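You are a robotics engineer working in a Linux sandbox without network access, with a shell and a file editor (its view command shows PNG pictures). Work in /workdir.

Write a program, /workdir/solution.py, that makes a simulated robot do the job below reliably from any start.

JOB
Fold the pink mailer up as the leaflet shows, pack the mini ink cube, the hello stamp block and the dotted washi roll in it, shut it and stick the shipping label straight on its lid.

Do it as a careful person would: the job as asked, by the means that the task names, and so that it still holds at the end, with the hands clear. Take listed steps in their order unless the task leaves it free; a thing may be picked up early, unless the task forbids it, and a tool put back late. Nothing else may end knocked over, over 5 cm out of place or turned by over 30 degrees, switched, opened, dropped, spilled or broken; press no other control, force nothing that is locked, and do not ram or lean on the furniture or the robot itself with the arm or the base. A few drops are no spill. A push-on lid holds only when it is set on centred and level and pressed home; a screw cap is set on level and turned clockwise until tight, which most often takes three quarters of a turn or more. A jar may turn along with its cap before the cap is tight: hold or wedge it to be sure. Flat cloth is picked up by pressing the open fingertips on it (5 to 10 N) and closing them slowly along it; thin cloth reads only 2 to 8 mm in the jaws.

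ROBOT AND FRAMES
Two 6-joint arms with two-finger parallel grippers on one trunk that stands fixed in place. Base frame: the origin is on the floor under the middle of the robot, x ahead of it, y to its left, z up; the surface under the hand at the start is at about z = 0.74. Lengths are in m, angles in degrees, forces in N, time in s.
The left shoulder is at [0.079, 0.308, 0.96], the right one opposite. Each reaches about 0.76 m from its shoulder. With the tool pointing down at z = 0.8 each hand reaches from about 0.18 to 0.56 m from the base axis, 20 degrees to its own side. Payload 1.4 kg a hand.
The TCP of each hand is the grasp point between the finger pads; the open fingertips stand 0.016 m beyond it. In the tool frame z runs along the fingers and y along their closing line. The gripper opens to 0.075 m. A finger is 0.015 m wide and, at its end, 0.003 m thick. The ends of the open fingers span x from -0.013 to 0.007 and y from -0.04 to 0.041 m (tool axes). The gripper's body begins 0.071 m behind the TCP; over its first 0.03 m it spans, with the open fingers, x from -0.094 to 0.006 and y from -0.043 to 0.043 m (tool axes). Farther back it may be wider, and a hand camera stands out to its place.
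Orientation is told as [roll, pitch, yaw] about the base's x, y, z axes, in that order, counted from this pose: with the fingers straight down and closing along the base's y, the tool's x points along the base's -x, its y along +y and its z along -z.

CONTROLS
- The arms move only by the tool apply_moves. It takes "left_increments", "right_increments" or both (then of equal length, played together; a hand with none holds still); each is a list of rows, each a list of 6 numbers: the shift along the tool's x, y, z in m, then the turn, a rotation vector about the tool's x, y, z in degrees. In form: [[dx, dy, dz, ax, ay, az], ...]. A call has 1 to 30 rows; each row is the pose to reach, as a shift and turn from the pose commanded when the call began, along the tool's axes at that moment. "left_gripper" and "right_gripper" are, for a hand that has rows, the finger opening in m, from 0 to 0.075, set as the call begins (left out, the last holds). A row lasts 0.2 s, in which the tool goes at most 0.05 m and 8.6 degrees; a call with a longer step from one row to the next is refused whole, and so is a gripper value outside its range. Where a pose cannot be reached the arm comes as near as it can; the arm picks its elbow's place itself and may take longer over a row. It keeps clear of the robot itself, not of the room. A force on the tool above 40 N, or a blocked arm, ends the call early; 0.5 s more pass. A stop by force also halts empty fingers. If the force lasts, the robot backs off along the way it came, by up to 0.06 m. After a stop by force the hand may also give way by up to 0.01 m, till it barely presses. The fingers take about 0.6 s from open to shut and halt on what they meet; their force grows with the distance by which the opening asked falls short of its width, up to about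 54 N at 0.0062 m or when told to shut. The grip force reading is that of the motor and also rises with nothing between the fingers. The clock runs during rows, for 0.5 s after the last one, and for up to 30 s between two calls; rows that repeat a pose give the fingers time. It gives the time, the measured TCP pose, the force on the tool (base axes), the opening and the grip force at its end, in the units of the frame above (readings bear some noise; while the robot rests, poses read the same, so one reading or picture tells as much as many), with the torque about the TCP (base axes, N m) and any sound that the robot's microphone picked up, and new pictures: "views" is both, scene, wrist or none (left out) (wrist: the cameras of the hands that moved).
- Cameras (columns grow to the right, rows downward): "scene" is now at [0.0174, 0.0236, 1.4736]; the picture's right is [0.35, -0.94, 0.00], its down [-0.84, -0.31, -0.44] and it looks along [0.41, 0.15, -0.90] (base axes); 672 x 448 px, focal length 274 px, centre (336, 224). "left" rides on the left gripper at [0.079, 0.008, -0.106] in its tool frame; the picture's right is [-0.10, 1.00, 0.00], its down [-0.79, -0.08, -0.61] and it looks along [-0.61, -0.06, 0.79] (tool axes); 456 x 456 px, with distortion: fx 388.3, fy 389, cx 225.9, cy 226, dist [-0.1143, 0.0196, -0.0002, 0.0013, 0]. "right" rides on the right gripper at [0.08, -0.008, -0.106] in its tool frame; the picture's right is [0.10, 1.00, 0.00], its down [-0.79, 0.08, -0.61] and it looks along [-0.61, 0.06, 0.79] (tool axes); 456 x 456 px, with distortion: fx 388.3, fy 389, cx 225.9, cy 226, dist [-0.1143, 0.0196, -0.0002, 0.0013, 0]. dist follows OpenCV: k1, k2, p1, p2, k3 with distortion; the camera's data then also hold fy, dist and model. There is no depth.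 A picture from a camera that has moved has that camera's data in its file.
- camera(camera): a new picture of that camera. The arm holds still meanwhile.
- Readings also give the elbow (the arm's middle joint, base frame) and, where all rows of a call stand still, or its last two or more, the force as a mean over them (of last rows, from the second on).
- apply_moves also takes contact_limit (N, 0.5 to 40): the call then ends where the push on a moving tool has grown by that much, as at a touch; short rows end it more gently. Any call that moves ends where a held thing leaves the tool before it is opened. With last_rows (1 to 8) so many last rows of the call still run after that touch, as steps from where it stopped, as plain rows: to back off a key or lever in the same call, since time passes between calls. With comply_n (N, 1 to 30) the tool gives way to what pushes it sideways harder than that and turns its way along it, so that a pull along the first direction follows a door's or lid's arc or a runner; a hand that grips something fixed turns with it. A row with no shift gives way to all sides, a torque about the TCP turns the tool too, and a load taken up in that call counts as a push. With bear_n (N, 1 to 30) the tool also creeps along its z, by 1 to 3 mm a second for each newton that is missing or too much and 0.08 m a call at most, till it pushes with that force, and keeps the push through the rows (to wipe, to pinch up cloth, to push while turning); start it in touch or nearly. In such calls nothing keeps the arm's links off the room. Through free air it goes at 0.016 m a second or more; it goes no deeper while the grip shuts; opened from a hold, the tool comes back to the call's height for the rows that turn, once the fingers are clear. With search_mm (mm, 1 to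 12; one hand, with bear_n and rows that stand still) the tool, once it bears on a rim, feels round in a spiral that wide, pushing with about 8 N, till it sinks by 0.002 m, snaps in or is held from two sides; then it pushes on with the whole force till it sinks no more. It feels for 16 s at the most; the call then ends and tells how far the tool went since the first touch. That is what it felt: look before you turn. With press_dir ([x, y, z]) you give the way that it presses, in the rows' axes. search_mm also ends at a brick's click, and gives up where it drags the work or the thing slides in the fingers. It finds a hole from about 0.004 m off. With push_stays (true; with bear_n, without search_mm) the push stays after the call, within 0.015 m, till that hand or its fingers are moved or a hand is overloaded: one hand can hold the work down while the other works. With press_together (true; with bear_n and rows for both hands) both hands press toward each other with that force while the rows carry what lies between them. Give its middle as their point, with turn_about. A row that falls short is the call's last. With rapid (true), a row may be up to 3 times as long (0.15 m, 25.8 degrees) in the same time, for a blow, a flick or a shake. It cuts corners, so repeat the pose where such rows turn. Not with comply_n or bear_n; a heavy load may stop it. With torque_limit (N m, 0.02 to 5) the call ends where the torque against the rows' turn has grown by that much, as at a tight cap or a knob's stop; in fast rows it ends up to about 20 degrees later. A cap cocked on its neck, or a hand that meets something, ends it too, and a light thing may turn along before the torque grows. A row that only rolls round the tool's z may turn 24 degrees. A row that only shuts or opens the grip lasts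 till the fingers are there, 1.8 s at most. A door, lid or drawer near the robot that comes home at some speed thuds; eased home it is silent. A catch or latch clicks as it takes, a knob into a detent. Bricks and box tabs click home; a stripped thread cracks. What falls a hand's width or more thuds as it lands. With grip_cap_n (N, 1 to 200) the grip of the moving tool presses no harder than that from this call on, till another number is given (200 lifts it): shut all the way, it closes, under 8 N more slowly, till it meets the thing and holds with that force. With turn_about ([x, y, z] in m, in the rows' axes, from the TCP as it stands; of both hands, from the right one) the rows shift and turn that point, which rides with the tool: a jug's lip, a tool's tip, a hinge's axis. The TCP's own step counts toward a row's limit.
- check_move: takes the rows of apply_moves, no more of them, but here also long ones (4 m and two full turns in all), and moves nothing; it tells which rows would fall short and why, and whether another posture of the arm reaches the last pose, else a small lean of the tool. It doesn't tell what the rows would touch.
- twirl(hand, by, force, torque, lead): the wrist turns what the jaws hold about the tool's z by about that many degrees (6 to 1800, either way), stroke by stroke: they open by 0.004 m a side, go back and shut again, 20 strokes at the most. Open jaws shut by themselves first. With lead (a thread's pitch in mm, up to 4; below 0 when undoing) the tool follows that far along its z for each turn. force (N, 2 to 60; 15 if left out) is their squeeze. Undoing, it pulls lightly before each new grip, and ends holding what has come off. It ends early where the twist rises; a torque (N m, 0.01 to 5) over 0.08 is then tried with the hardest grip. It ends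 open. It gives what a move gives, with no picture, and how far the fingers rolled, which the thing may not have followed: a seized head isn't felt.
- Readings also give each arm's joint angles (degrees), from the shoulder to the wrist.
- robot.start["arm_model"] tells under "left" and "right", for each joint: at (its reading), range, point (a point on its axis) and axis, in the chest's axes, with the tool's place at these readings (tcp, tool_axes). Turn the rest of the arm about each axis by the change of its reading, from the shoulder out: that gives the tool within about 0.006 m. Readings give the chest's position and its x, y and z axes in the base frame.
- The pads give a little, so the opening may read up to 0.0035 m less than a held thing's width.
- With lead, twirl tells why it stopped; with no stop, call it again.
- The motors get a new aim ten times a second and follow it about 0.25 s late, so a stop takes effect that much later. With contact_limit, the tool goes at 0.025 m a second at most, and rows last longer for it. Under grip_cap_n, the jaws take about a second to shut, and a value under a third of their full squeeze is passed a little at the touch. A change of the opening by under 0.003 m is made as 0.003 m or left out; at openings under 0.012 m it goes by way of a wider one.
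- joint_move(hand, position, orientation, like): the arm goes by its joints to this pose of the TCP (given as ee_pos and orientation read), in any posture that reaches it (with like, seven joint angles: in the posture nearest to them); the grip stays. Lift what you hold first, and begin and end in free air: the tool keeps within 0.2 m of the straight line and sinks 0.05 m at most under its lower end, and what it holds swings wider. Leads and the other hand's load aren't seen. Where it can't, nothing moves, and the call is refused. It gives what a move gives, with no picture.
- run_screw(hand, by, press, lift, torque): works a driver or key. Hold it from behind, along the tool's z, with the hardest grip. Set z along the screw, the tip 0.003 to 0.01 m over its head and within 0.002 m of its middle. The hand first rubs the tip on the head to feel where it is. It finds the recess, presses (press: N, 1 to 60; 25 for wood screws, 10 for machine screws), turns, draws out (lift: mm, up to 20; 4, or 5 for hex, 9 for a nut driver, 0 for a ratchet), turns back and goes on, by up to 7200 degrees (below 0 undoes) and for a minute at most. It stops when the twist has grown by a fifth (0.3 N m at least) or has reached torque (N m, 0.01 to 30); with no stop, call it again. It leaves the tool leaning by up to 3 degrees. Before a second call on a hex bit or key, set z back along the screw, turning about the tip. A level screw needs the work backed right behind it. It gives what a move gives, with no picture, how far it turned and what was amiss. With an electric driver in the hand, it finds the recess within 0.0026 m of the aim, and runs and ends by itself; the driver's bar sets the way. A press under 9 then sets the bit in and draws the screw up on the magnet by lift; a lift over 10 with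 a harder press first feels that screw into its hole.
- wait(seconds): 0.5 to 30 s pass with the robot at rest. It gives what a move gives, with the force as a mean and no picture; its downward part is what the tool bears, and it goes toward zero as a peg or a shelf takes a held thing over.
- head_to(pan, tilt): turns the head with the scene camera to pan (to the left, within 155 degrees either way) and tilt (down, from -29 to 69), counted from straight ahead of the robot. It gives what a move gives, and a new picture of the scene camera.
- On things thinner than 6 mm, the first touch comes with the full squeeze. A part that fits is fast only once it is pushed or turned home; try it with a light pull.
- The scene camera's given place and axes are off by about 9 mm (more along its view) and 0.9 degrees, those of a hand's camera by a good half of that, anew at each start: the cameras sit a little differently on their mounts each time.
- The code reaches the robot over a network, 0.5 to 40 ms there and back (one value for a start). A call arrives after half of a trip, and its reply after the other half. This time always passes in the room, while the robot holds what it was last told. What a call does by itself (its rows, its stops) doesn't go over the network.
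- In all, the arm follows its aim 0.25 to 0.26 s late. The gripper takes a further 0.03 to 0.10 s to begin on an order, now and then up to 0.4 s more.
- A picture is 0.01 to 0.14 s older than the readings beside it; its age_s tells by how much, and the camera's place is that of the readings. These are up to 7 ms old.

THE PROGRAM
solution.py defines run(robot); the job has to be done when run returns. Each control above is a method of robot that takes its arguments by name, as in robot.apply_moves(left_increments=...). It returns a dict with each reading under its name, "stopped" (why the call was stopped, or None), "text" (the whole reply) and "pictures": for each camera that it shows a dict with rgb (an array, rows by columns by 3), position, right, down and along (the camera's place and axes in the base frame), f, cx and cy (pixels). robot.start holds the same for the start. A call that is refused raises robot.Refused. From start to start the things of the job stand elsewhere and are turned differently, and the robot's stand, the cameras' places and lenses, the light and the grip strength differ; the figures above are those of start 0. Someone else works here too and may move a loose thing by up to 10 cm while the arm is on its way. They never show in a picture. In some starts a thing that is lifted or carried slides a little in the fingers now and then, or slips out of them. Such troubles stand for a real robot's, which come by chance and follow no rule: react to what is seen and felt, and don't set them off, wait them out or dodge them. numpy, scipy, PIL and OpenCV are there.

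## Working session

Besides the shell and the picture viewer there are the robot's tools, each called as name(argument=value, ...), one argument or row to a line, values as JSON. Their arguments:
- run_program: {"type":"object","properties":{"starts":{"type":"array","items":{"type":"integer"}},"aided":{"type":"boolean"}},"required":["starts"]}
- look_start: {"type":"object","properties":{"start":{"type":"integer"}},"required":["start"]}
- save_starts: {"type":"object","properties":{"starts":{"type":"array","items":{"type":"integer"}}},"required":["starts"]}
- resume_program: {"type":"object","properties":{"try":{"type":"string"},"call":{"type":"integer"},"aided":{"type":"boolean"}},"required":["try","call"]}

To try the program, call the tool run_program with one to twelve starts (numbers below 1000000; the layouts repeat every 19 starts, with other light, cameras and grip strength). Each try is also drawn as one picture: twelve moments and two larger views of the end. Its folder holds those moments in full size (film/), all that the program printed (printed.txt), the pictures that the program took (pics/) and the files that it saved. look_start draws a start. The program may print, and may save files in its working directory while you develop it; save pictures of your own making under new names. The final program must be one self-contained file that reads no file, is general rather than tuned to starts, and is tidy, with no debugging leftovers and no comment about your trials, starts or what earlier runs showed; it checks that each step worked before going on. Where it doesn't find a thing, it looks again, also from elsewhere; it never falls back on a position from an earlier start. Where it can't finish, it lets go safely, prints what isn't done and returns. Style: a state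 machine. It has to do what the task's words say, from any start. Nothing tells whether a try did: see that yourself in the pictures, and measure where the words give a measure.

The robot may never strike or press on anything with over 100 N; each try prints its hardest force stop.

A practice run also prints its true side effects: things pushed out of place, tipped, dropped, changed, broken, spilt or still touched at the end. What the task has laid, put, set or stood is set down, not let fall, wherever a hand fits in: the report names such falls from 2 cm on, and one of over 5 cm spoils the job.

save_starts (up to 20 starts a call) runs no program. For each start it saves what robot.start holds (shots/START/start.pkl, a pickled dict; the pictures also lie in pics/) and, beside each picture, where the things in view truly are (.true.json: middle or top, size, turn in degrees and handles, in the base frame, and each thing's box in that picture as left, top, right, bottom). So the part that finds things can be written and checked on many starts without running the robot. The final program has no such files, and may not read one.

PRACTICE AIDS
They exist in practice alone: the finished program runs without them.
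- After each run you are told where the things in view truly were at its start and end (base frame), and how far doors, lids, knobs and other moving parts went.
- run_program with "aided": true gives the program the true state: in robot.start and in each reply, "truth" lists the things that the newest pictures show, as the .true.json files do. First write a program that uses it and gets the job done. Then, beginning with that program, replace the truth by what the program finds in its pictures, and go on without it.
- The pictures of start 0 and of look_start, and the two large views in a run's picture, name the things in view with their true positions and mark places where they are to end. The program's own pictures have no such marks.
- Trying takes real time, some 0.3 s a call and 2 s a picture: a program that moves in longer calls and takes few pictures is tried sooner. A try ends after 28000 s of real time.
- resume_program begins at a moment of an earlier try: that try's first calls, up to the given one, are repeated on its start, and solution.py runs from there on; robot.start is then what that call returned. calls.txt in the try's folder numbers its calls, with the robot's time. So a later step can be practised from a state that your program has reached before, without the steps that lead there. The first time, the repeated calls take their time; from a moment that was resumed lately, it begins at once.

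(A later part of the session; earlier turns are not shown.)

```bash
cd /workdir && dev/py dev/build.py lib && dev/py dev/rfall.py '084_*' white; dev/py dev/rfall.py '084_*' black; cat src/35_things.py src/30_vision.py
```

```text
084_start120 562 right white [ 398.2 -291.3    1.3] was NOT FOUND (array([ 396., -290.,   75.]), -89.0, 0)
084_start120 569 right white [ 397.2 -291.5    1.3] was NOT FOUND (array([ 396., -290.,   75.]), -89.0, 0)
16
0
# ---------------------------------------------------------------------------------------------
# The other things, and finding them

MAT = vec(210, 400)  # half its depth and width


def spread_out(points, plans):
    """The points of a thing for each (x, y, yaw) of it."""
    flat = np.outer(np.exp(1j * np.radians(plans[:, 2])), points[:, 0] + 1j * points[:, 1])
    heights = np.broadcast_to(points[:, 2], flat.shape)
    return np.stack([flat.real + plans[:, :1], flat.imag + plans[:, 1:2], heights], axis=-1)


def best_plan(score, guess, reach, shift, twist, angle):
    """The best (x, y, yaw) within reach and twist of a guess, in steps of shift and angle."""
    shifts = np.arange(-np.ceil(reach / shift), np.ceil(reach / shift) + 1) * shift
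    plans = guess + lattice(shifts, shifts, np.arange(-np.ceil(twist / angle), np.ceil(twist / angle) + 1) * angle)
    return plans[np.concatenate([score(part) for part in np.array_split(plans, len(plans) // 1000 + 1)]).argmax()]


def border(half, grow, height, count=12):
    """Points round a rectangle, each moved outward by grow."""
    run = np.linspace(-0.85, 0.85, count)
    return np.vstack([lattice(run * half[0], vec(1, -1) * (half[1] + grow), [height]),
                      lattice(vec(1, -1) * (half[0] + grow), run * half[1], [height])])


def find_mat(view, image):
    """The mat's pose, x away from the robot, from the evidence of green in a picture."""
    ground = lattice(range(0, 800, 10), range(-700, 700, 10), [0])
    green = ground[view.read(image, ground) > 0.5]
    require(len(green) > 400, "the mat is not in sight")
    guess, reach, twist = vec(*np.median(green, axis=0)), 200, 80
    for shift, angle in ((25, 5), (6, 1), (1.5, 0.3)):
        inner, outer = (np.vstack([border(MAT, sign * k * shift, 0, 20) for k in (1, 2)]) for sign in (-1, 1))
        guess = best_plan(lambda plans: np.minimum(view.read(image, spread_out(inner, plans)),
                                                   -view.read(image, spread_out(outer, plans))).sum(axis=1),
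                          guess, reach, shift, twist, angle)
        reach, twist = shift, angle
    return lying(*guess)


class Thing:
    """A thing with a flat top of one colour. Its pose lies under its middle, x along its length."""

    def __init__(self, name, tint, size, symmetry, ground=("green", "pink")):
        self.name, self.tint, self.symmetry, self.ground = name, tint, symmetry, ground
        self.half, self.height = vec(*size[:2]) / 2, size[2]
        self.radius = self.half[0] if symmetry < 90 else norm(self.half)
        self.pose = None

    def outline(self, grow, height):
        if self.symmetry >= 90:
            return border(self.half, grow, height)
        angles = np.arange(0, 360, 7.5)
        return np.c_[(self.radius + grow) * cos(angles), (self.radius + grow) * sin(angles), np.full(48, height)]

    def points(self):
        return place(self.pose, np.vstack([self.outline(grow, self.height - drop)[::2]
                                           for grow, drop in ((1, 0), (1, 10), (-10, 0))]))

    def spot(self, view, hidden, mat, level):
        """Roughly where on the mat the picture shows a patch of the thing's colour and size, or None."""
        xs, ys = (np.arange(-half - 10, half + 10, 2.0) for half in MAT)
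        points = place(mat, lattice(xs, ys, [level + self.height])).reshape(len(xs), len(ys), 3)
        tinted = view.read(view.tinted(self.tint) * (1 - hidden), points)
        near, wide = (cv2.GaussianBlur(tinted, (0, 0), self.half[1] / k, borderType=cv2.BORDER_CONSTANT) for k in (3, 1))
        ground, shown = (cv2.blur(view.read(image * (1.0 - hidden), points), (60, 60))
                         for image in (sum(map(view.tinted, self.ground)), 1.0))
        share = (near - wide) * np.clip(ground / (0.3 * shown + 0.01), 0, 1) ** 2
        moved = 0 if self.pose is None else norm(points[..., :2] - self.pose[:2, 3])
        best = (share / (1 + moved / 200)).argmax()
        return points.reshape(-1, 3)[best] if share.flat[best] > (0.25 if self.tint == "white" else 0.1) else None

    def find(self, view, hidden, mat, level=0.0):
        """Fits the outline of the thing's top to a picture. Tells whether it is there."""
        spot = self.spot(view, hidden, mat, level)
        if spot is None:
            return False
        red, green, _ = cv2.split(np.sqrt(view.colours(0.8)))
        pixel, shown = norm(spot - view.pose[:3, 3]) / view.focal[0], 1.0 - hidden

        def contrast(plans, width):
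            inner, outer = (spread_out(self.outline(sign * width, spot[2]), plans) for sign in (-1, 1))
            steps = [view.read(image, inner) - view.read(image, outer) for image in (red, green)]
            return np.tanh(np.hypot(*steps) / 5) * view.read(shown, inner) * view.read(shown, outer)

        plan, reach, twist = vec(*spot[:2], plan_of(mat)[2]), self.radius * 0.6, self.symmetry / 2
        for shift, angle in ((2.0, 5.0), (0.6, 1.5), (0.2, 0.4)):
            plan = best_plan(lambda plans: contrast(plans, max(shift, pixel)).sum(axis=1), plan, reach, shift, twist, angle)
            reach, twist = shift, angle
        found = (contrast(plan[None], 1.5 * max(1.0, pixel)) > 0.2).mean() > 0.6
        if found:
            self.pose = lying(*plan, level)
        return found


class Item(Thing):
    """A thing to pack, with its place in the mailer and the hand's lean that gets it there past the lid."""

    def __init__(self, name, tint, size, symmetry, berth, lean):
        super().__init__(name, tint, size, symmetry)
        self.berth, self.lean = frame((*berth, CARD)), lean

    def grasp(self, side, lean):
        """The hand's pose in the item's frame, across its width."""
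        return lying(0, 0, side) @ stance((3, 0, 3 + 6 * abs(sin(lean))), 180, (lean, 180))


# ---------------------------------------------------------------------------------------------
# The robot's own shape, as convex lumps

CAMERA_MOUNT = {
    "left": frame((78.92, 7.38, -121.79), turn((-28.412, -31.349, 91.751))),
    "right": frame((80.97, -7.25, -122.88), turn((-30.532, -27.698, 81.105))),
}
FINGER_LUMPS = (  # x, z and thickness
    ((6, 0, 1.8), (-6, 0, 1.8), (7, -25, 6), (-30, -25, 7)),
    ((7, -25, 6), (-30, -25, 7), (8, -62, 21), (-55, -50, 18), (8, -80, 21), (-55, -80, 24)),
    ((-55, -50, 18), (-55, -80, 24), (-92, -66, 29), (-92, -80, 29)),
)
BASE_PLATE = ((-75, 152), (-425, 425), (85, 146))


def drum(a, b, radius):
    u = unit(cross(b - a, vec(0.37, 0.59, 0.71)))
    angles = np.arange(0, 360, 36)
    ring = radius * (np.outer(cos(angles), u) + np.outer(sin(angles), cross(unit(b - a), u)))
    return np.vstack([a + ring, b + ring])


def hand_lumps(hand, pose, gap):
    eye = CAMERA_MOUNT[hand][:3, 3] + (2, 0, -8)
    lumps = [[(x, s * (gap / 2 + y), z) for x, z, thick in lump for y in (0, thick)]
             for lump in FINGER_LUMPS for s in (1, -1)]
    lumps += [lattice((-94, 8), (-gap / 2 - 29, gap / 2 + 29), (-74, -88)), lattice((-94, 8), (-44, 44), (-76, -102)),
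              drum(vec(-44, 0, -100), vec(-44, 0, -215), 31), lattice((-92, -70), (-16, 16), (-100, -122)),
              eye + lattice((-15, 15), (-12, 12), (-15, 15)), drum(eye, vec(-20, 0, -130), 5)]
    return [place(pose, lump) for lump in lumps]


def arm_drums(hand, chain):
    """Ends and radius of the arm's motors and tubes."""
    p, across = chain.points, chain.axes[2]
    outward = SIDE[hand] * chain.axes[4]
    knuckle = p[2] + 60 * turn(-(90 - FOREARM_BEND) * across) @ chain.ways[2]
    return [(p[4] + 30 * outward, p[4] + 102 * outward, 33), (p[3] + 10 * outward, p[4] + 10 * outward, 42),
            (p[3] - 45 * across, p[3] + 45 * across, 36), (knuckle, p[3], 40),
            (knuckle - 52 * across, knuckle + 52 * across, 42), (p[2] - 52 * across, p[2] + 52 * across, 42),
            (p[1], p[2], 48)]


def arm_lumps(hand, chain, gap):
    return hand_lumps(hand, chain.pose, gap) + [drum(*part) for part in arm_drums(hand, chain)]


def skin(lumps, step):
    """Points spread over the faces of convex lumps."""
    clouds = []
    for lump in lumps:
        count = int(norm(np.ptp(lump, axis=0)) / step) + 1
        shares = lattice(range(count + 1), range(count + 1)) / count
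        shares = np.c_[shares, 1 - shares.sum(axis=1)]
        clouds.append((shares[shares[:, 2] > -1e-9] @ lump[ConvexHull(lump).simplices]).reshape(-1, 3))
    points = np.vstack(clouds)
    return points[np.unique((points / (0.7 * step)).round(), axis=0, return_index=True)[1]]


@functools.cache
def hand_shape(hand, gap):
    """The planes that bound the hand's lumps, where each lump's planes begin, and the lumps' corners."""
    lumps = hand_lumps(hand, np.eye(4), gap)
    planes = [np.unique(ConvexHull(lump).equations.round(5), axis=0) for lump in lumps]
    return np.vstack(planes), np.cumsum([0] + [len(part) for part in planes[:-1]]), np.vstack(lumps)


def clearance(hand, chain, gap, points):
    """About how far the hand and the forearm are from the nearest of the points and from the mat."""
    planes, firsts, corners = hand_shape(hand, round(gap))
    points = points[norm(points - chain.points[4]) < 260]
    local = place(inverse(chain.pose), points)
    local = local[(np.abs(local - (0, 0, -105)) < (130, 100, 140)).all(axis=1)]
    gaps = np.maximum.reduceat(local @ planes[:, :3].T + planes[:, 3], firsts, axis=1)
    least = min(gaps.min(initial=30), place(chain.pose, corners)[:, 2].min() + 3)
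    for a, b, radius in arm_drums(hand, chain)[:4]:
        along = (points - a) @ unit(b - a)
        beside = norm(points - a - np.outer(along, unit(b - a))) - radius
        least = np.maximum(np.maximum(-along, along - norm(b - a)), beside).min(initial=least)
    return least


# ---------------------------------------------------------------------------------------------
# Pictures

TINTS = {  # hue, how far it may be off, least saturation
    "green": (146, 26, 0.18), "pink": (352, 20, 0.12), "teal": (179, 13, 0.42), "tan": (42, 17, 0.16),
    "purple": (274, 26, 0.18),
}


class View:
    """One picture, its lens, and the robot's state when it was taken."""

    def __init__(self, name, picture, joints, swings, gaps):
        self.name, self.rgb = name, np.asarray(picture["rgb"])
        self.joints, self.swings, self.gaps = joints, swings, gaps
        self.focal = vec(picture["f"], picture.get("fy", picture["f"]))
        self.centre = vec(picture["cx"], picture["cy"])
        self.dist = np.asarray(picture.get("dist", np.zeros(5)), float)
        self.given = frame(to_world(picture["position"]), np.array([picture[k] for k in ("right", "down", "along")]).T)
        self.pose = self.given

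    def project(self, points):
        """Pixels of world points; those behind or far beside the camera land well outside the picture."""
        local = (np.asarray(points, float) - self.pose[:3, 3]) @ self.pose[:3, :3]
        flat = local[..., :2] / np.maximum(local[..., 2:], 1.0)
        k1, k2, p1, p2, _ = self.dist
        r2 = np.minimum((flat ** 2).sum(axis=-1, keepdims=True), 2.0)
        skew = 2 * np.clip(flat @ vec(p2, p1), -0.01, 0.01)[..., None]
        return self.centre + self.focal * (flat * (1 + k1 * r2 + k2 * r2 ** 2 + skew) + r2 * vec(p2, p1))

    def rays(self, pixels):
        flat = ((np.asarray(pixels, float) - self.centre) / self.focal).reshape(-1, 1, 2)
        flat = cv2.undistortPoints(flat, np.eye(3), self.dist)[:, 0]
        return np.c_[flat, np.ones(len(flat))] @ self.pose[:3, :3].T

    def on_level(self, pixels, height):
        rays, eye = self.rays(pixels), self.pose[:3, 3]
        return eye + rays * ((height - eye[2]) / np.minimum(rays[:, 2:], -1e-3))

    def inside(self, pixels, margin=0):
        return ((pixels >= margin) & (pixels < vec(*self.rgb.shape[1::-1]) - 1 - margin)).all(axis=-1)

    def colours(self, blur):
        return cv2.GaussianBlur(self.rgb.astype(np.float32), (0, 0), blur)

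    def tinted(self, name):
        """1 where the picture shows the named colour, else 0."""
        hue, richness, value = cv2.split(cv2.cvtColor(self.colours(0.7), cv2.COLOR_RGB2HSV))
        if name in TINTS:
            middle, spread, least = TINTS[name]
            return np.float32((np.abs(wrap(hue - middle)) < spread) & (richness > least) & (value > 35))
        mat = self.tinted("green") > 0
        level = np.median(value[mat]) if mat.any() else 110
        return np.float32((richness < 0.12) & (value > 1.3 * level) if name == "white" else (value < level) & ~mat)

    def read(self, image, points):
        """An image's values at world points; 0 outside the picture."""
        pixels = self.project(points)
        return sample(image, pixels) * self.inside(pixels)

    def mask_of(self, lumps, grow):
        mask = np.zeros(self.rgb.shape[:2], np.uint8)
        for lump in lumps:
            ahead = (lump - self.pose[:3, 3]) @ self.pose[:3, 2] > 15
            if ahead.sum() >= 3:
                cv2.fillConvexPoly(mask, cv2.convexHull(self.project(lump[ahead]).round().astype(np.int32)), 1)
        return cv2.dilate(mask, np.ones((2 * grow + 1, 2 * grow + 1), np.uint8))


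def sample(image, pixels, order=1):
    return map_coordinates(image, [pixels[..., 1], pixels[..., 0]], order=order, mode="nearest")


def redness(colours):
    """Above zero on the pink card, near zero on grey things, below zero on the green mat."""
    return (colours[..., 0] - colours[..., 1]) / (colours[..., 0] + colours[..., 1] + 20)


def find_fingertips(views):
    """Pixels of the two open fingertips' corners, from pictures of which two or more have a bright background."""
    view = views[0]
    bright = np.sort([v.colours(0.6).max(axis=2) for v in views], axis=0)[-2]
    to_camera = view.pose @ inverse(CAMERA_MOUNT[view.name])
    across, along = np.meshgrid(np.arange(20, 60, 0.1), np.arange(-22, 18, 0.1))
    pixels = []
    for s in (1, -1):
        grid = view.project(place(to_camera, np.stack([np.full_like(across, 6), s * across, along], axis=-1)))
        patch = sample(bright, grid)
        level = (np.percentile(patch[:60], 8) + np.percentile(patch[100:], 60)) / 2
        _, labels = cv2.connectedComponents((patch < level).astype(np.uint8))
        if not labels[0].any():
            return None
        finger = labels == np.bincount(labels[0][labels[0] > 0]).argmax()
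        end = np.flatnonzero(finger.sum(axis=1) > 4).max()
        if not 35 < end < len(patch) - 5 or finger[end - 30].sum() > 75:
            return None
        pixels.append(grid[end, np.flatnonzero(finger[end - 30]).max() - 15])
    return np.array(pixels)
```

```bash
cd /workdir && dev/py dev/build.py dev fail=6 && cp -r src old/src_088 && cat src/58_strokes.py
```

```text
# ---------------------------------------------------------------------------------------------
# Holding the mailer still

def hold_floor(hand):
    press_on(hand, "floor", stance((0, 42, CARD), 90, (35, 90), at=(6, 0, 0)), 56, 24)


def hold_side_wall(hand):
    press_on(hand, "side wall", stance((-10, 110, CARD), 100, (36, 100), at=(6, 0, 0)), 40, 26)


def hold_side_flap(hand):
    press_on(hand, "side flap", stance((-12, 172, CARD), 125, (38, 125), at=(6, 0, 0)), 30, 18)


def hold_wall_top(hand):
    press_on(hand, "wall top", stance((10, 79, 56.5), 190, (31, 90)), 0, 17, inward=0.15)


def hold_label(hand):
    spot = (LABEL_PLACE + 26 * EX) * (1, SIDE[hand.name], 1)
    poses = [stance(spot, camera_side, (lean, towards), at=(6, 0, 0))
             for camera_side, lean, towards in lattice((90, 112, 135), (15, 28, 40, 47), (90, 72, 58, 45))]
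    press_on(hand, "label", hand.roomiest(poses), 0, 11)


def press_on(hand, part, pose, gap, force, inward=0.0):
    if hand.holds != part:
        hand.approach(shifted(pose, 22 * EZ), gap)
        hand.go(shifted(pose, 8 * EZ), speed=40)
        hand.settle()
        hand.holds = part
        for push in (2, force):
            hand.go(pose, speed=20, push=-push * vec(0, inward, 1))
        require(norm(hand.miss() / (24, 24, 11)) < 1, f"the fingers do not stay on the {part}")


def on_front_wall(z):
    return stance((-HALF_DEPTH, 45, z), 90, (42, 90), at=(6, 0, 0))


def hold_front_wall(hand):
    if hand.holds != "pinch":
        hand.approach(on_front_wall(80), 34)
        hand.go(on_front_wall(33))
        hand.settle()
        pinch_wall(hand)


def pinch_wall(hand):
    hand.holds = "pinch"
    hand.pinch(30)
    require(0.5 < hand.gap() < 9, "the front wall is not in the fingers")
    hand.go(hand.here(), push=-14 * EZ)


# ---------------------------------------------------------------------------------------------
# Folding. A crease keeps a good half of its greatest bend, so most are bent well past their place.
# Card that lies flat is first raised by friction, with a fingertip pressed against its edge.

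def polar(angle):
    return vec(cos(angle), sin(angle))


def pry_lid(hand, force):
    """Raises the lid and the back wall a little by the tuck flap's side edge."""
    def pose(angle, out=0, up=0):
        point = (HALF_DEPTH + 163 * cos(angle), 67.4 + out, 163 * sin(angle) + up)
        return stance(point, 180, (max(25, angle), 180), (6, 90), at=(6, 30, 0))

    def push(angle, inward, onward):
        return -onward * sin(angle), -inward, onward * cos(angle)

    hand.approach(pose(0, 8, 20), 60)
    hand.go(pose(0, 7, 1), speed=40)
    hand.go(pose(0, 3), speed=20, push=push(0, 1, -2.5))
    hand.go(pose(0), push=push(0, force, -2.5))
    up, down = range(4, 49, 4), range(44, 19, -4)
    hand.go(*map(pose, up), push=[push(angle, force, 1) for angle in up])
    hand.dwell(1.5)
    hand.go(*map(pose, down), pose(20, 10), push=[push(angle, force * (angle - 20) / 28, 0) for angle in down])
    hand.go(pose(20, 20, 40))


def behind_lid(angle, radius=168, off=0):
    lean, depth, towards, y = between(angle, (8, 56, 9, 117, 52), (22, 56, 9, 130, 38), (35, 56, 8, 128, 38),
                                      (60, 55, 5, 102, 38), (85, 54, 1, 88, 38), (125, 40, 0, 86, 40))
    return stance(on("lid", (HALF_DEPTH + radius, y, -depth - off), back=angle), 180, (lean, towards), at=(6, 0, 0))


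def lift_lid(hand, top):
    """Slips the shut fingers under the raised tuck flap and swings the back wall up to an angle.
    Returns the angle from which they did."""
    start = max(8.0, hand.tracker.angles["back"] - 8)
    hand.approach(shifted(behind_lid(start), vec(0, 84 - behind_lid(start)[1, 3], 6)))
    hand.go(shifted(hand.here(), vec(0, -10, -6)), behind_lid(start))
    angles = np.linspace(start, top, 12)
    hand.stroke(map(behind_lid, angles), [(-0.7 * sin(angle), -0.8, 0.7 * cos(angle)) for angle in angles], 70)
    return start


def swing_lid(hand, top):
    """Bends the back wall to an angle and lets it spring back."""
    start = lift_lid(hand, top)
    hand.go(*map(behind_lid, np.linspace(top, max(start, top / 3), 6)), speed=90)
    hand.by(0, 50, 10)


def bend_back_wall_over(hand, top, force):
    def near_crease(angle):
        return behind_lid(angle, 44, max(0, 140 - angle) / 2)

    lift_lid(hand, 135)
    hand.go(near_crease(135))
    hand.stroke(map(near_crease, (135, 142, top, top)), [(-2.2, 0, 0), (-3.3, 0, -2), *[force * vec(-0.5, 0, -0.65)] * 2], 20)
    hand.dwell(8)
    hand.go(*map(near_crease, range(140, 109, -10)))
    hand.by(16, 0, 0)
    hand.by(0, 110, 0)


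def bend_far(hand, pose, push, start, end, way_in):
    """Leads a small panel from one angle to another, holds it there and lets it spring back."""
    hand.approach(shifted(pose(start - 20), way_in))
    hand.go(shifted(pose(start - 20), 18 * EY), pose(start - 20))
    angles = np.linspace(start - 10, end, int((end - start) / 10) + 2)
    hand.go(*map(pose, angles), push=[push(angle) for angle in angles])
    hand.dwell(8)
    hand.go(*map(pose, range(140, 9, -10)), shifted(pose(0), way_in), speed=80)


def tuck_back_ear(hand, end):
    back = hand.tracker.angles["back"]

    def pose(ear):
        lean, towards, height, sag = between(
            ear, (0, 42, 83, 10, 0), (22, 48, 84, 10, 0), (45, 50, 85, 12, 0), (68, 55, 90, 17, 0), (85, 60, 102, 22, 0),
            (92, 54, 135, 27, 0), (105, 45, 155, 27, 0), (130, 45, 164, 26, 6), (160, 45, 173, 25, 8))
        point = on("left back ear", (HALF_DEPTH + height, EAR_HINGE + 38, -6), back=back - sag, left_back_ear=ear)
        return stance(point, 170, (lean, towards))

    bend_far(hand, pose, lambda ear: (*(-1.2 * polar(ear)), 0), hand.angle("back ear") - 12, end, (0, 35, 30))


def tuck_front_ear(hand, end):
    def pose(ear):
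        camera_side, lean, towards, height = between(
            ear, (-20, 98, 36, 108, 12), (60, 106, 42, 110, 12), (85, 108, 43, 104, 14), (120, 94, 46, 90, 16),
            (160, 88, 50, 76, 20))
        point = (-HALF_DEPTH - height, EAR_HINGE + 38, -3 - 4 * abs(sin(ear)))
        return stance(on("left front ear", point, front=89, left_front_ear=ear), camera_side, (lean, towards))

    bend_far(hand, pose, lambda ear: (*(1.2 * polar(-ear)), 0), hand.angle("front ear") - 2, end, (0, 25, 40))


def fold_wing(hand):
    def pose(wing):
        lean, towards = between(wing, (0, 52, 82), (50, 56, 84), (90, 58, 105), (120, 58, 135), (160, 58, 165))
        sway = 6 * cos(wing) * np.clip(wing / 15, 0, 1)
        point = on("left wing", (LID_HINGE + 47, WING_HINGE + 37, -6), back=90, lid=sway, left_wing=wing)
        return stance(point, 170, (lean, towards))

    bend_far(hand, pose, lambda wing: (*(-2.2 * (wing > 0) * polar(wing)), 0), hand.angle("wing") - 5, 160, (-5, 40, 10))


def at_flat_ear(angle, radius=47, up=0, tilt=-2):
    return stance((-72, EAR_HINGE + radius * cos(angle), radius * sin(angle) + up), 180, (tilt, 90), at=(0, -1.8, 0))


def pry_front_ear(hand, force):
    hand.approach(at_flat_ear(0, 56, 30))
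    hand.go(at_flat_ear(0, 55, 10))
    hand.go(at_flat_ear(0, 54, 1), speed=40)
    hand.go(at_flat_ear(0, 50), speed=20, push=(0, -1, -2.5))
    hand.go(at_flat_ear(0), push=(0, -force, -2.5))
    angles = range(10, 71, 10)
    pushes = [(0, *(0.5 * polar(a + 90) - np.interp(a, (30, 70), (force, 2)) * polar(a))) for a in angles]
    hand.stroke(map(at_flat_ear, angles), pushes, 42)
    hand.go(at_flat_ear(60, 60), at_flat_ear(30, 62))


def stand_front_ear(hand):
    hand.go(*(at_flat_ear(*spot, tilt=15) for spot in ((5, 52), (5, 42), (25, 34))),
            *(at_flat_ear(angle, 32, tilt=10) for angle in range(45, 151, 15)), push=(0, -0.5, 0))
    hand.dwell(8)
    hand.go(*(at_flat_ear(angle, 32, tilt=10) for angle in range(135, 59, -15)))
    hand.by(0, 5, 35)


def lift_front_wall(hand):
    """Bends the front wall up, using its standing ear as a handle."""
    def pose(front, up=0):
        point = on("left front ear", (-82, 120, CARD / 2), front=front, left_front_ear=90)
        return stance(point + up * EZ, 180, (front / 4, 0), at=(0, 0, -6))

    start = hand.tracker.angles["front"]
    hand.approach(pose(start, 30), 34)
    hand.go(pose(start))
    hand.settle()
    hand.holds = "pinch"
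    hand.pinch(6)
    angles = np.linspace(start + 3, 92, 18)
    hand.stroke(map(pose, angles), [5 * vec(sin(angle + 42), 0, cos(angle + 42)) for angle in angles], 30)
    hand.dwell(3)
    hand.stroke(map(pose, (82, 72, 62)), np.zeros((3, 3)), 40)
    hand.let_go()


def raise_front_wall(hand):
    """Pushes the half raised front wall upright with one finger and takes hold of it."""
    def pose(front):
        x, y, z = on("front", (-104.3, 45, 0), front=front)
        return stance((x, y, max(z - 20, 6)), 90, (42, 90), at=(6, -28, 0))

    angles = np.linspace(hand.tracker.angles["front"], 90, 8)
    hand.approach(shifted(pose(angles[0]), vec(-9, 0, 45)), 56)
    hand.go(shifted(pose(angles[0]), vec(-9, 0, 0)))
    hand.stroke(map(pose, angles), [(3, 0, 2 * cos(angle)) for angle in angles], 40)
    hand.go(shifted(on_front_wall(22), vec(16, 0, 9)), gap=32, push=(2, 0, 0), speed=25)
    hand.go(shifted(on_front_wall(22), vec(4, 0, 8)), gap=10, speed=25)
    hand.go(on_front_wall(22), speed=30)
    pinch_wall(hand)


def on_side_flap(outer, top, inner, reach):
    """y and z of a point on the back of the side flap's last panel."""
    return (vec(HALF_WIDTH, CARD / 2) + WALL * polar(outer) + (INNER_HINGE - TOP_HINGE) * polar(outer + top)
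            + reach * polar(outer + top + inner) + 1.8 * polar(outer + top + inner - 90))


def at_side_flap(spot, tilt=-2, gap=0):
    """The fingertip that is nearer the middle at (y, z)."""
    lean = np.interp(spot[0], (120, 165), (22, 0))
    return stance((-28, *spot), 180, (lean, 180), (tilt, 90), at=(6, -gap / 2 - 1, 0))


def curl_side_flap(hand, force):
    """Raises the side flap's end, after easing its creases out of the way they lay."""
    def seat(push):
        hand.go(at_side_flap((202, 4)), at_side_flap((200, 1)), speed=50)
        hand.go(at_side_flap((196, 0.5)), speed=20, push=(0, -1, -2.5))
        hand.go(at_side_flap((195, 0.5)), push=(0, -push, -2.5))

    def pose(angle, radius=57):
        return at_side_flap(vec(138, 0.3) + radius * polar(angle))

    hand.approach(at_side_flap((204, 40)))
    hand.go(at_side_flap((204, 10)))
    seat(force - 1)
    hand.go(pose(13), speed=20, push=(0, 1 - force, 0))
    hand.go(*[pose(13, 58)] * 5, pose(13, 64), push=[(0, -push, 0) for push in (2, 1.3, 0.8, 0.4, 0, 0)])
    seat(force)
    angles = range(5, 76, 5)
    pushes = [(0, *(0.5 * polar(min(a, 42) + 90) - np.interp(a, (30, 60, 75), (force + 1, 4, 2.5)) * polar(min(a, 42))))
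              for a in angles]
    hand.stroke(map(pose, angles), pushes)
    hand.go(at_side_flap((175, 45)), at_side_flap((202, 40)))


def raise_side_wall(hand):
    """Stands the outer wall up and brings the rest of the flap over its top."""
    hand.travel(at_side_flap((202, 40)))
    hand.go(at_side_flap((200, 12), 6))
    for gap, stages in ((0, ((0, 30, 5), (0, 38, 8), (3, 42, 10), (10, 48, 11), (20, 50, 11), (30, 50, 11), (40, 52, 11))),
                        (16, ((50, 54, 12),)), (33, ((60, 58, 12),)), (50, ((68, 62, 13),)), (62, ((72, 67, 13), (75, 70, 13)))):
        poses, pushes = [], []
        for outer, top, inner in stages:
            tilt, slope = np.interp(outer, (0, 10, 40, 75), (6, 10, 10, 32)), outer + top + inner
            tip, edge = on_side_flap(outer, top, inner, 31), on_side_flap(outer, top, inner, 52)
            poses.append(at_side_flap(tip if slope > 101 - tilt else edge - 21 * polar(101 - tilt), tilt, gap))
            lever = (tip if slope > 91 else edge) - (HALF_WIDTH, CARD / 2)
            pushes.append((0, *force_for(lever, lever - WALL * polar(outer), (80, 65))))
        hand.stroke(poses, pushes, 45, gap=gap)


def force_for(first_lever, second_lever, moments):
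    """The force in a plane that has given moments about two creases."""
    return np.linalg.solve([(-lever[1], lever[0]) for lever in (first_lever, second_lever)], moments)


def roll_side_wall(hand):
    """The outer finger stands the outer wall right up, and only then the inner one leads the rest down over the ears."""
    hand.body.clicked = False
    for top, inner, gap, reach, tilt, *push in (
            (68, 12, 45, 32, 28, -1.5, -0.5), (76, 16, 44, 31, 20, -0.7, -2), (80, 35, 39, 31, 10, 0, -3),
            (85, 52, 34, 33, 1, 0.5, -3), (90, 62, 30, 36, -2, 0.5, -2), (90, 70, 25, 37, -3, 0.5, -1),
            (90, 84, 15, 37, 0, 0.5, 1.5)):
        pose, lag = at_side_flap(on_side_flap(89, top, inner, reach), tilt, gap), 3 + inner / 18
        for _ in range(3):
            hand.go(pose, push=(0, *push), gap=gap, grip_cap_n=35, jolts=1)
            if hand.miss()[2] < lag:
                break
            hand.go(pose, push=(0, push[0] + 2.5, push[1]), jolts=1)  # frees the outer pad, which clings to the wall
        require((hand.miss()[1:] < (12, lag + 7)).all(), "the inner wall does not go down")


def click_side_wall(hand):
    """Squeezes the doubled wall, which brings its tab over the slot, and cants the fingers, which drags it down."""
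    def pose(tilt, depth):
        gap = 9 + depth * abs(sin(tilt))
        return at_side_flap((75, 55 - depth * cos(tilt) + gap * sin(tilt)), tilt, gap)

    hand.holds = "pinch"
    for depth, force in ((36, 9), (39, 14), (42, 5)):
        if not hand.body.clicked:
            for _ in range(3):
                hand.go(pose(1, depth), gap=16, push=(0, 1, 2), jolts=1)
                hand.pinch(35, jolts=1)
                if hand.gap() < 10.5:
                    break
            hand.go(*(pose(tilt, depth) for tilt in range(0, -12, -1)), push=(0, 0.5, -6), gap=0, grip_cap_n=force, jolts=1)
    hand.let_go()
    hand.by(0, 0, 20)


def press_side_wall(hand):
    press_on(hand, "wall top", stance((-5, 82, 57), 90, (7, 90), at=(6, 0, 0)), 24, 22)
    hand.let_go()


def fold_tuck_flap(hand):
    def pose(flap, out=0):
        bent = folded(np.eye(4), {"back": 90, "lid": -flap / 5.5, "flap": flap})["flap"]
        upright = folded(np.eye(4), {"back": 90})["flap"]
        return bent @ inverse(upright) @ stance((HALF_DEPTH, 46 + out, 168), 90, (50, 90), at=(6, 0, 0))

    start = max(0.0, hand.tracker.angles["flap"])
    hand.approach(pose(start, 55), 40)
    hand.go(pose(start))
    hand.settle()
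    hand.holds = "pinch"
    hand.pinch(25)
    hand.go(*map(pose, np.linspace(start, 83, 17)))
    hand.dwell(6)
    hand.go(*map(pose, range(80, 44, -5)))
    hand.go(hand.here(), gap=36)
    hand.holds = None
    hand.go(pose(45, 55))
    hand.body.arms[hand.name].in_step = False


def over_lid(point, lean, finger):
    return stance(point, 90, (28, 90), (lean, 180), at=(6, finger, 0))


def on_lid(lid):
    return over_lid(on("lid", (LID_HINGE + 67, 0, 0), back=90, lid=lid), 15, 26)


def open_lid(hand):
    """Swings a half shut lid back by its tuck flap."""
    def pose(lid):
        return stance(on("flap", (FLAP_HINGE + 16, 42, 24), back=90, lid=lid, flap=45), 180, (56, 95), at=(6, 0, 0))

    angles = np.linspace(hand.tracker.angles["lid"] + 3, -22, 10)
    hand.approach(shifted(pose(angles[0]), 55 * EY))
    hand.go(*map(pose, angles), pose(0), pose(25))
    hand.by(0, 55, 0)


def steer_lid(hand, softness):
    """Brings the lid down with the fingers apart: one tip bends the flap in behind the front wall, then the other
    bears on the lid. At first the lid gives way to the push on the flap, the more the softer its crease has become."""
    hinge, start = on("back", (LID_HINGE, 0, CARD / 2), back=90), hand.tracker.angles["lid"]

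    def stage(lid, gap, flap, reach, *moments):
        point, crease = (on("flap", (FLAP_HINGE + x, 0, 0), back=90, lid=lid, flap=flap) for x in (reach, 0))
        return (over_lid(point, np.interp(lid, (20, 60), (22, 38)), -gap / 2),
                np.insert(force_for((point - hinge)[::2], (point - crease)[::2], moments), 1, 0))

    poses, pushes = zip(*(stage(start + softness * give, 44, *rest) for give, *rest in (
        (0, 46, 35, 0, 0), (7, 55, 36, 50, 24), (11, 65, 36, 80, 45), (12, 78, 35, 90, 70), (12, 92, 34, 90, 100))))
    hand.approach(shifted(poses[0], vec(0, 90, 25)), 44)
    hand.go(shifted(poses[0], vec(4, 0, 14)))
    hand.settle()
    hand.stroke(poses, pushes, 35)
    extra = np.zeros(2)
    for lid, gap, *rest in ((15, 44, 104, 33, 110, 105), (26, 40, 110, 32, 140, 100), (37, 36, 113, 32, 170, 100),
                            (47, 36, 114, 32, 180, 100), (56, 36, 114, 31, 190, 100), (63, 36, 114, 31, 190, 100),
                            (73, 36, 109, 31, 200, 95)):
        pose, push = stage(max(lid, start + 12 * softness), gap, *rest)
        goal = (place(pose, (6, -gap / 2, 0)) - hinge) * (1, 0, 1)
        ways = np.array([unit(goal), cross(EY, unit(goal))])
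        for _ in range(4):
            hand.stroke([pose, pose], [push - extra @ ways] * 2, 35, gap=gap, grip_cap_n=5)
            tip = goal + hand.miss() * (1, 0, 1)
            lags = vec(norm(tip) - norm(goal), ways[1] @ tip / 2)
            extra = np.clip(extra + 0.25 * lags, -0.5, (2.5, 1.5))
            if lags.max() < 2.5:
                break
        require(lags.max() < 6, "the lid does not come down with its flap bent in")
    hand.go(on_lid(76) @ frame((0, 8, 0)), push=-3 * EZ)


def press_lid(hand):
    hand.go(on_lid(76), gap=52, push=-3 * EZ)
    hand.stroke(map(on_lid, (83, 90, 90)), -np.outer((4, 4, 7), EZ), 25)
    require(hand.miss()[2] < 14, "the lid does not go down")
    hand.stroke([on_lid(90)] * 2, -np.outer((10, 14), EZ))
    hand.dwell(5)
    hand.go(hand.here())
    hand.by(0, 0, 40)
```

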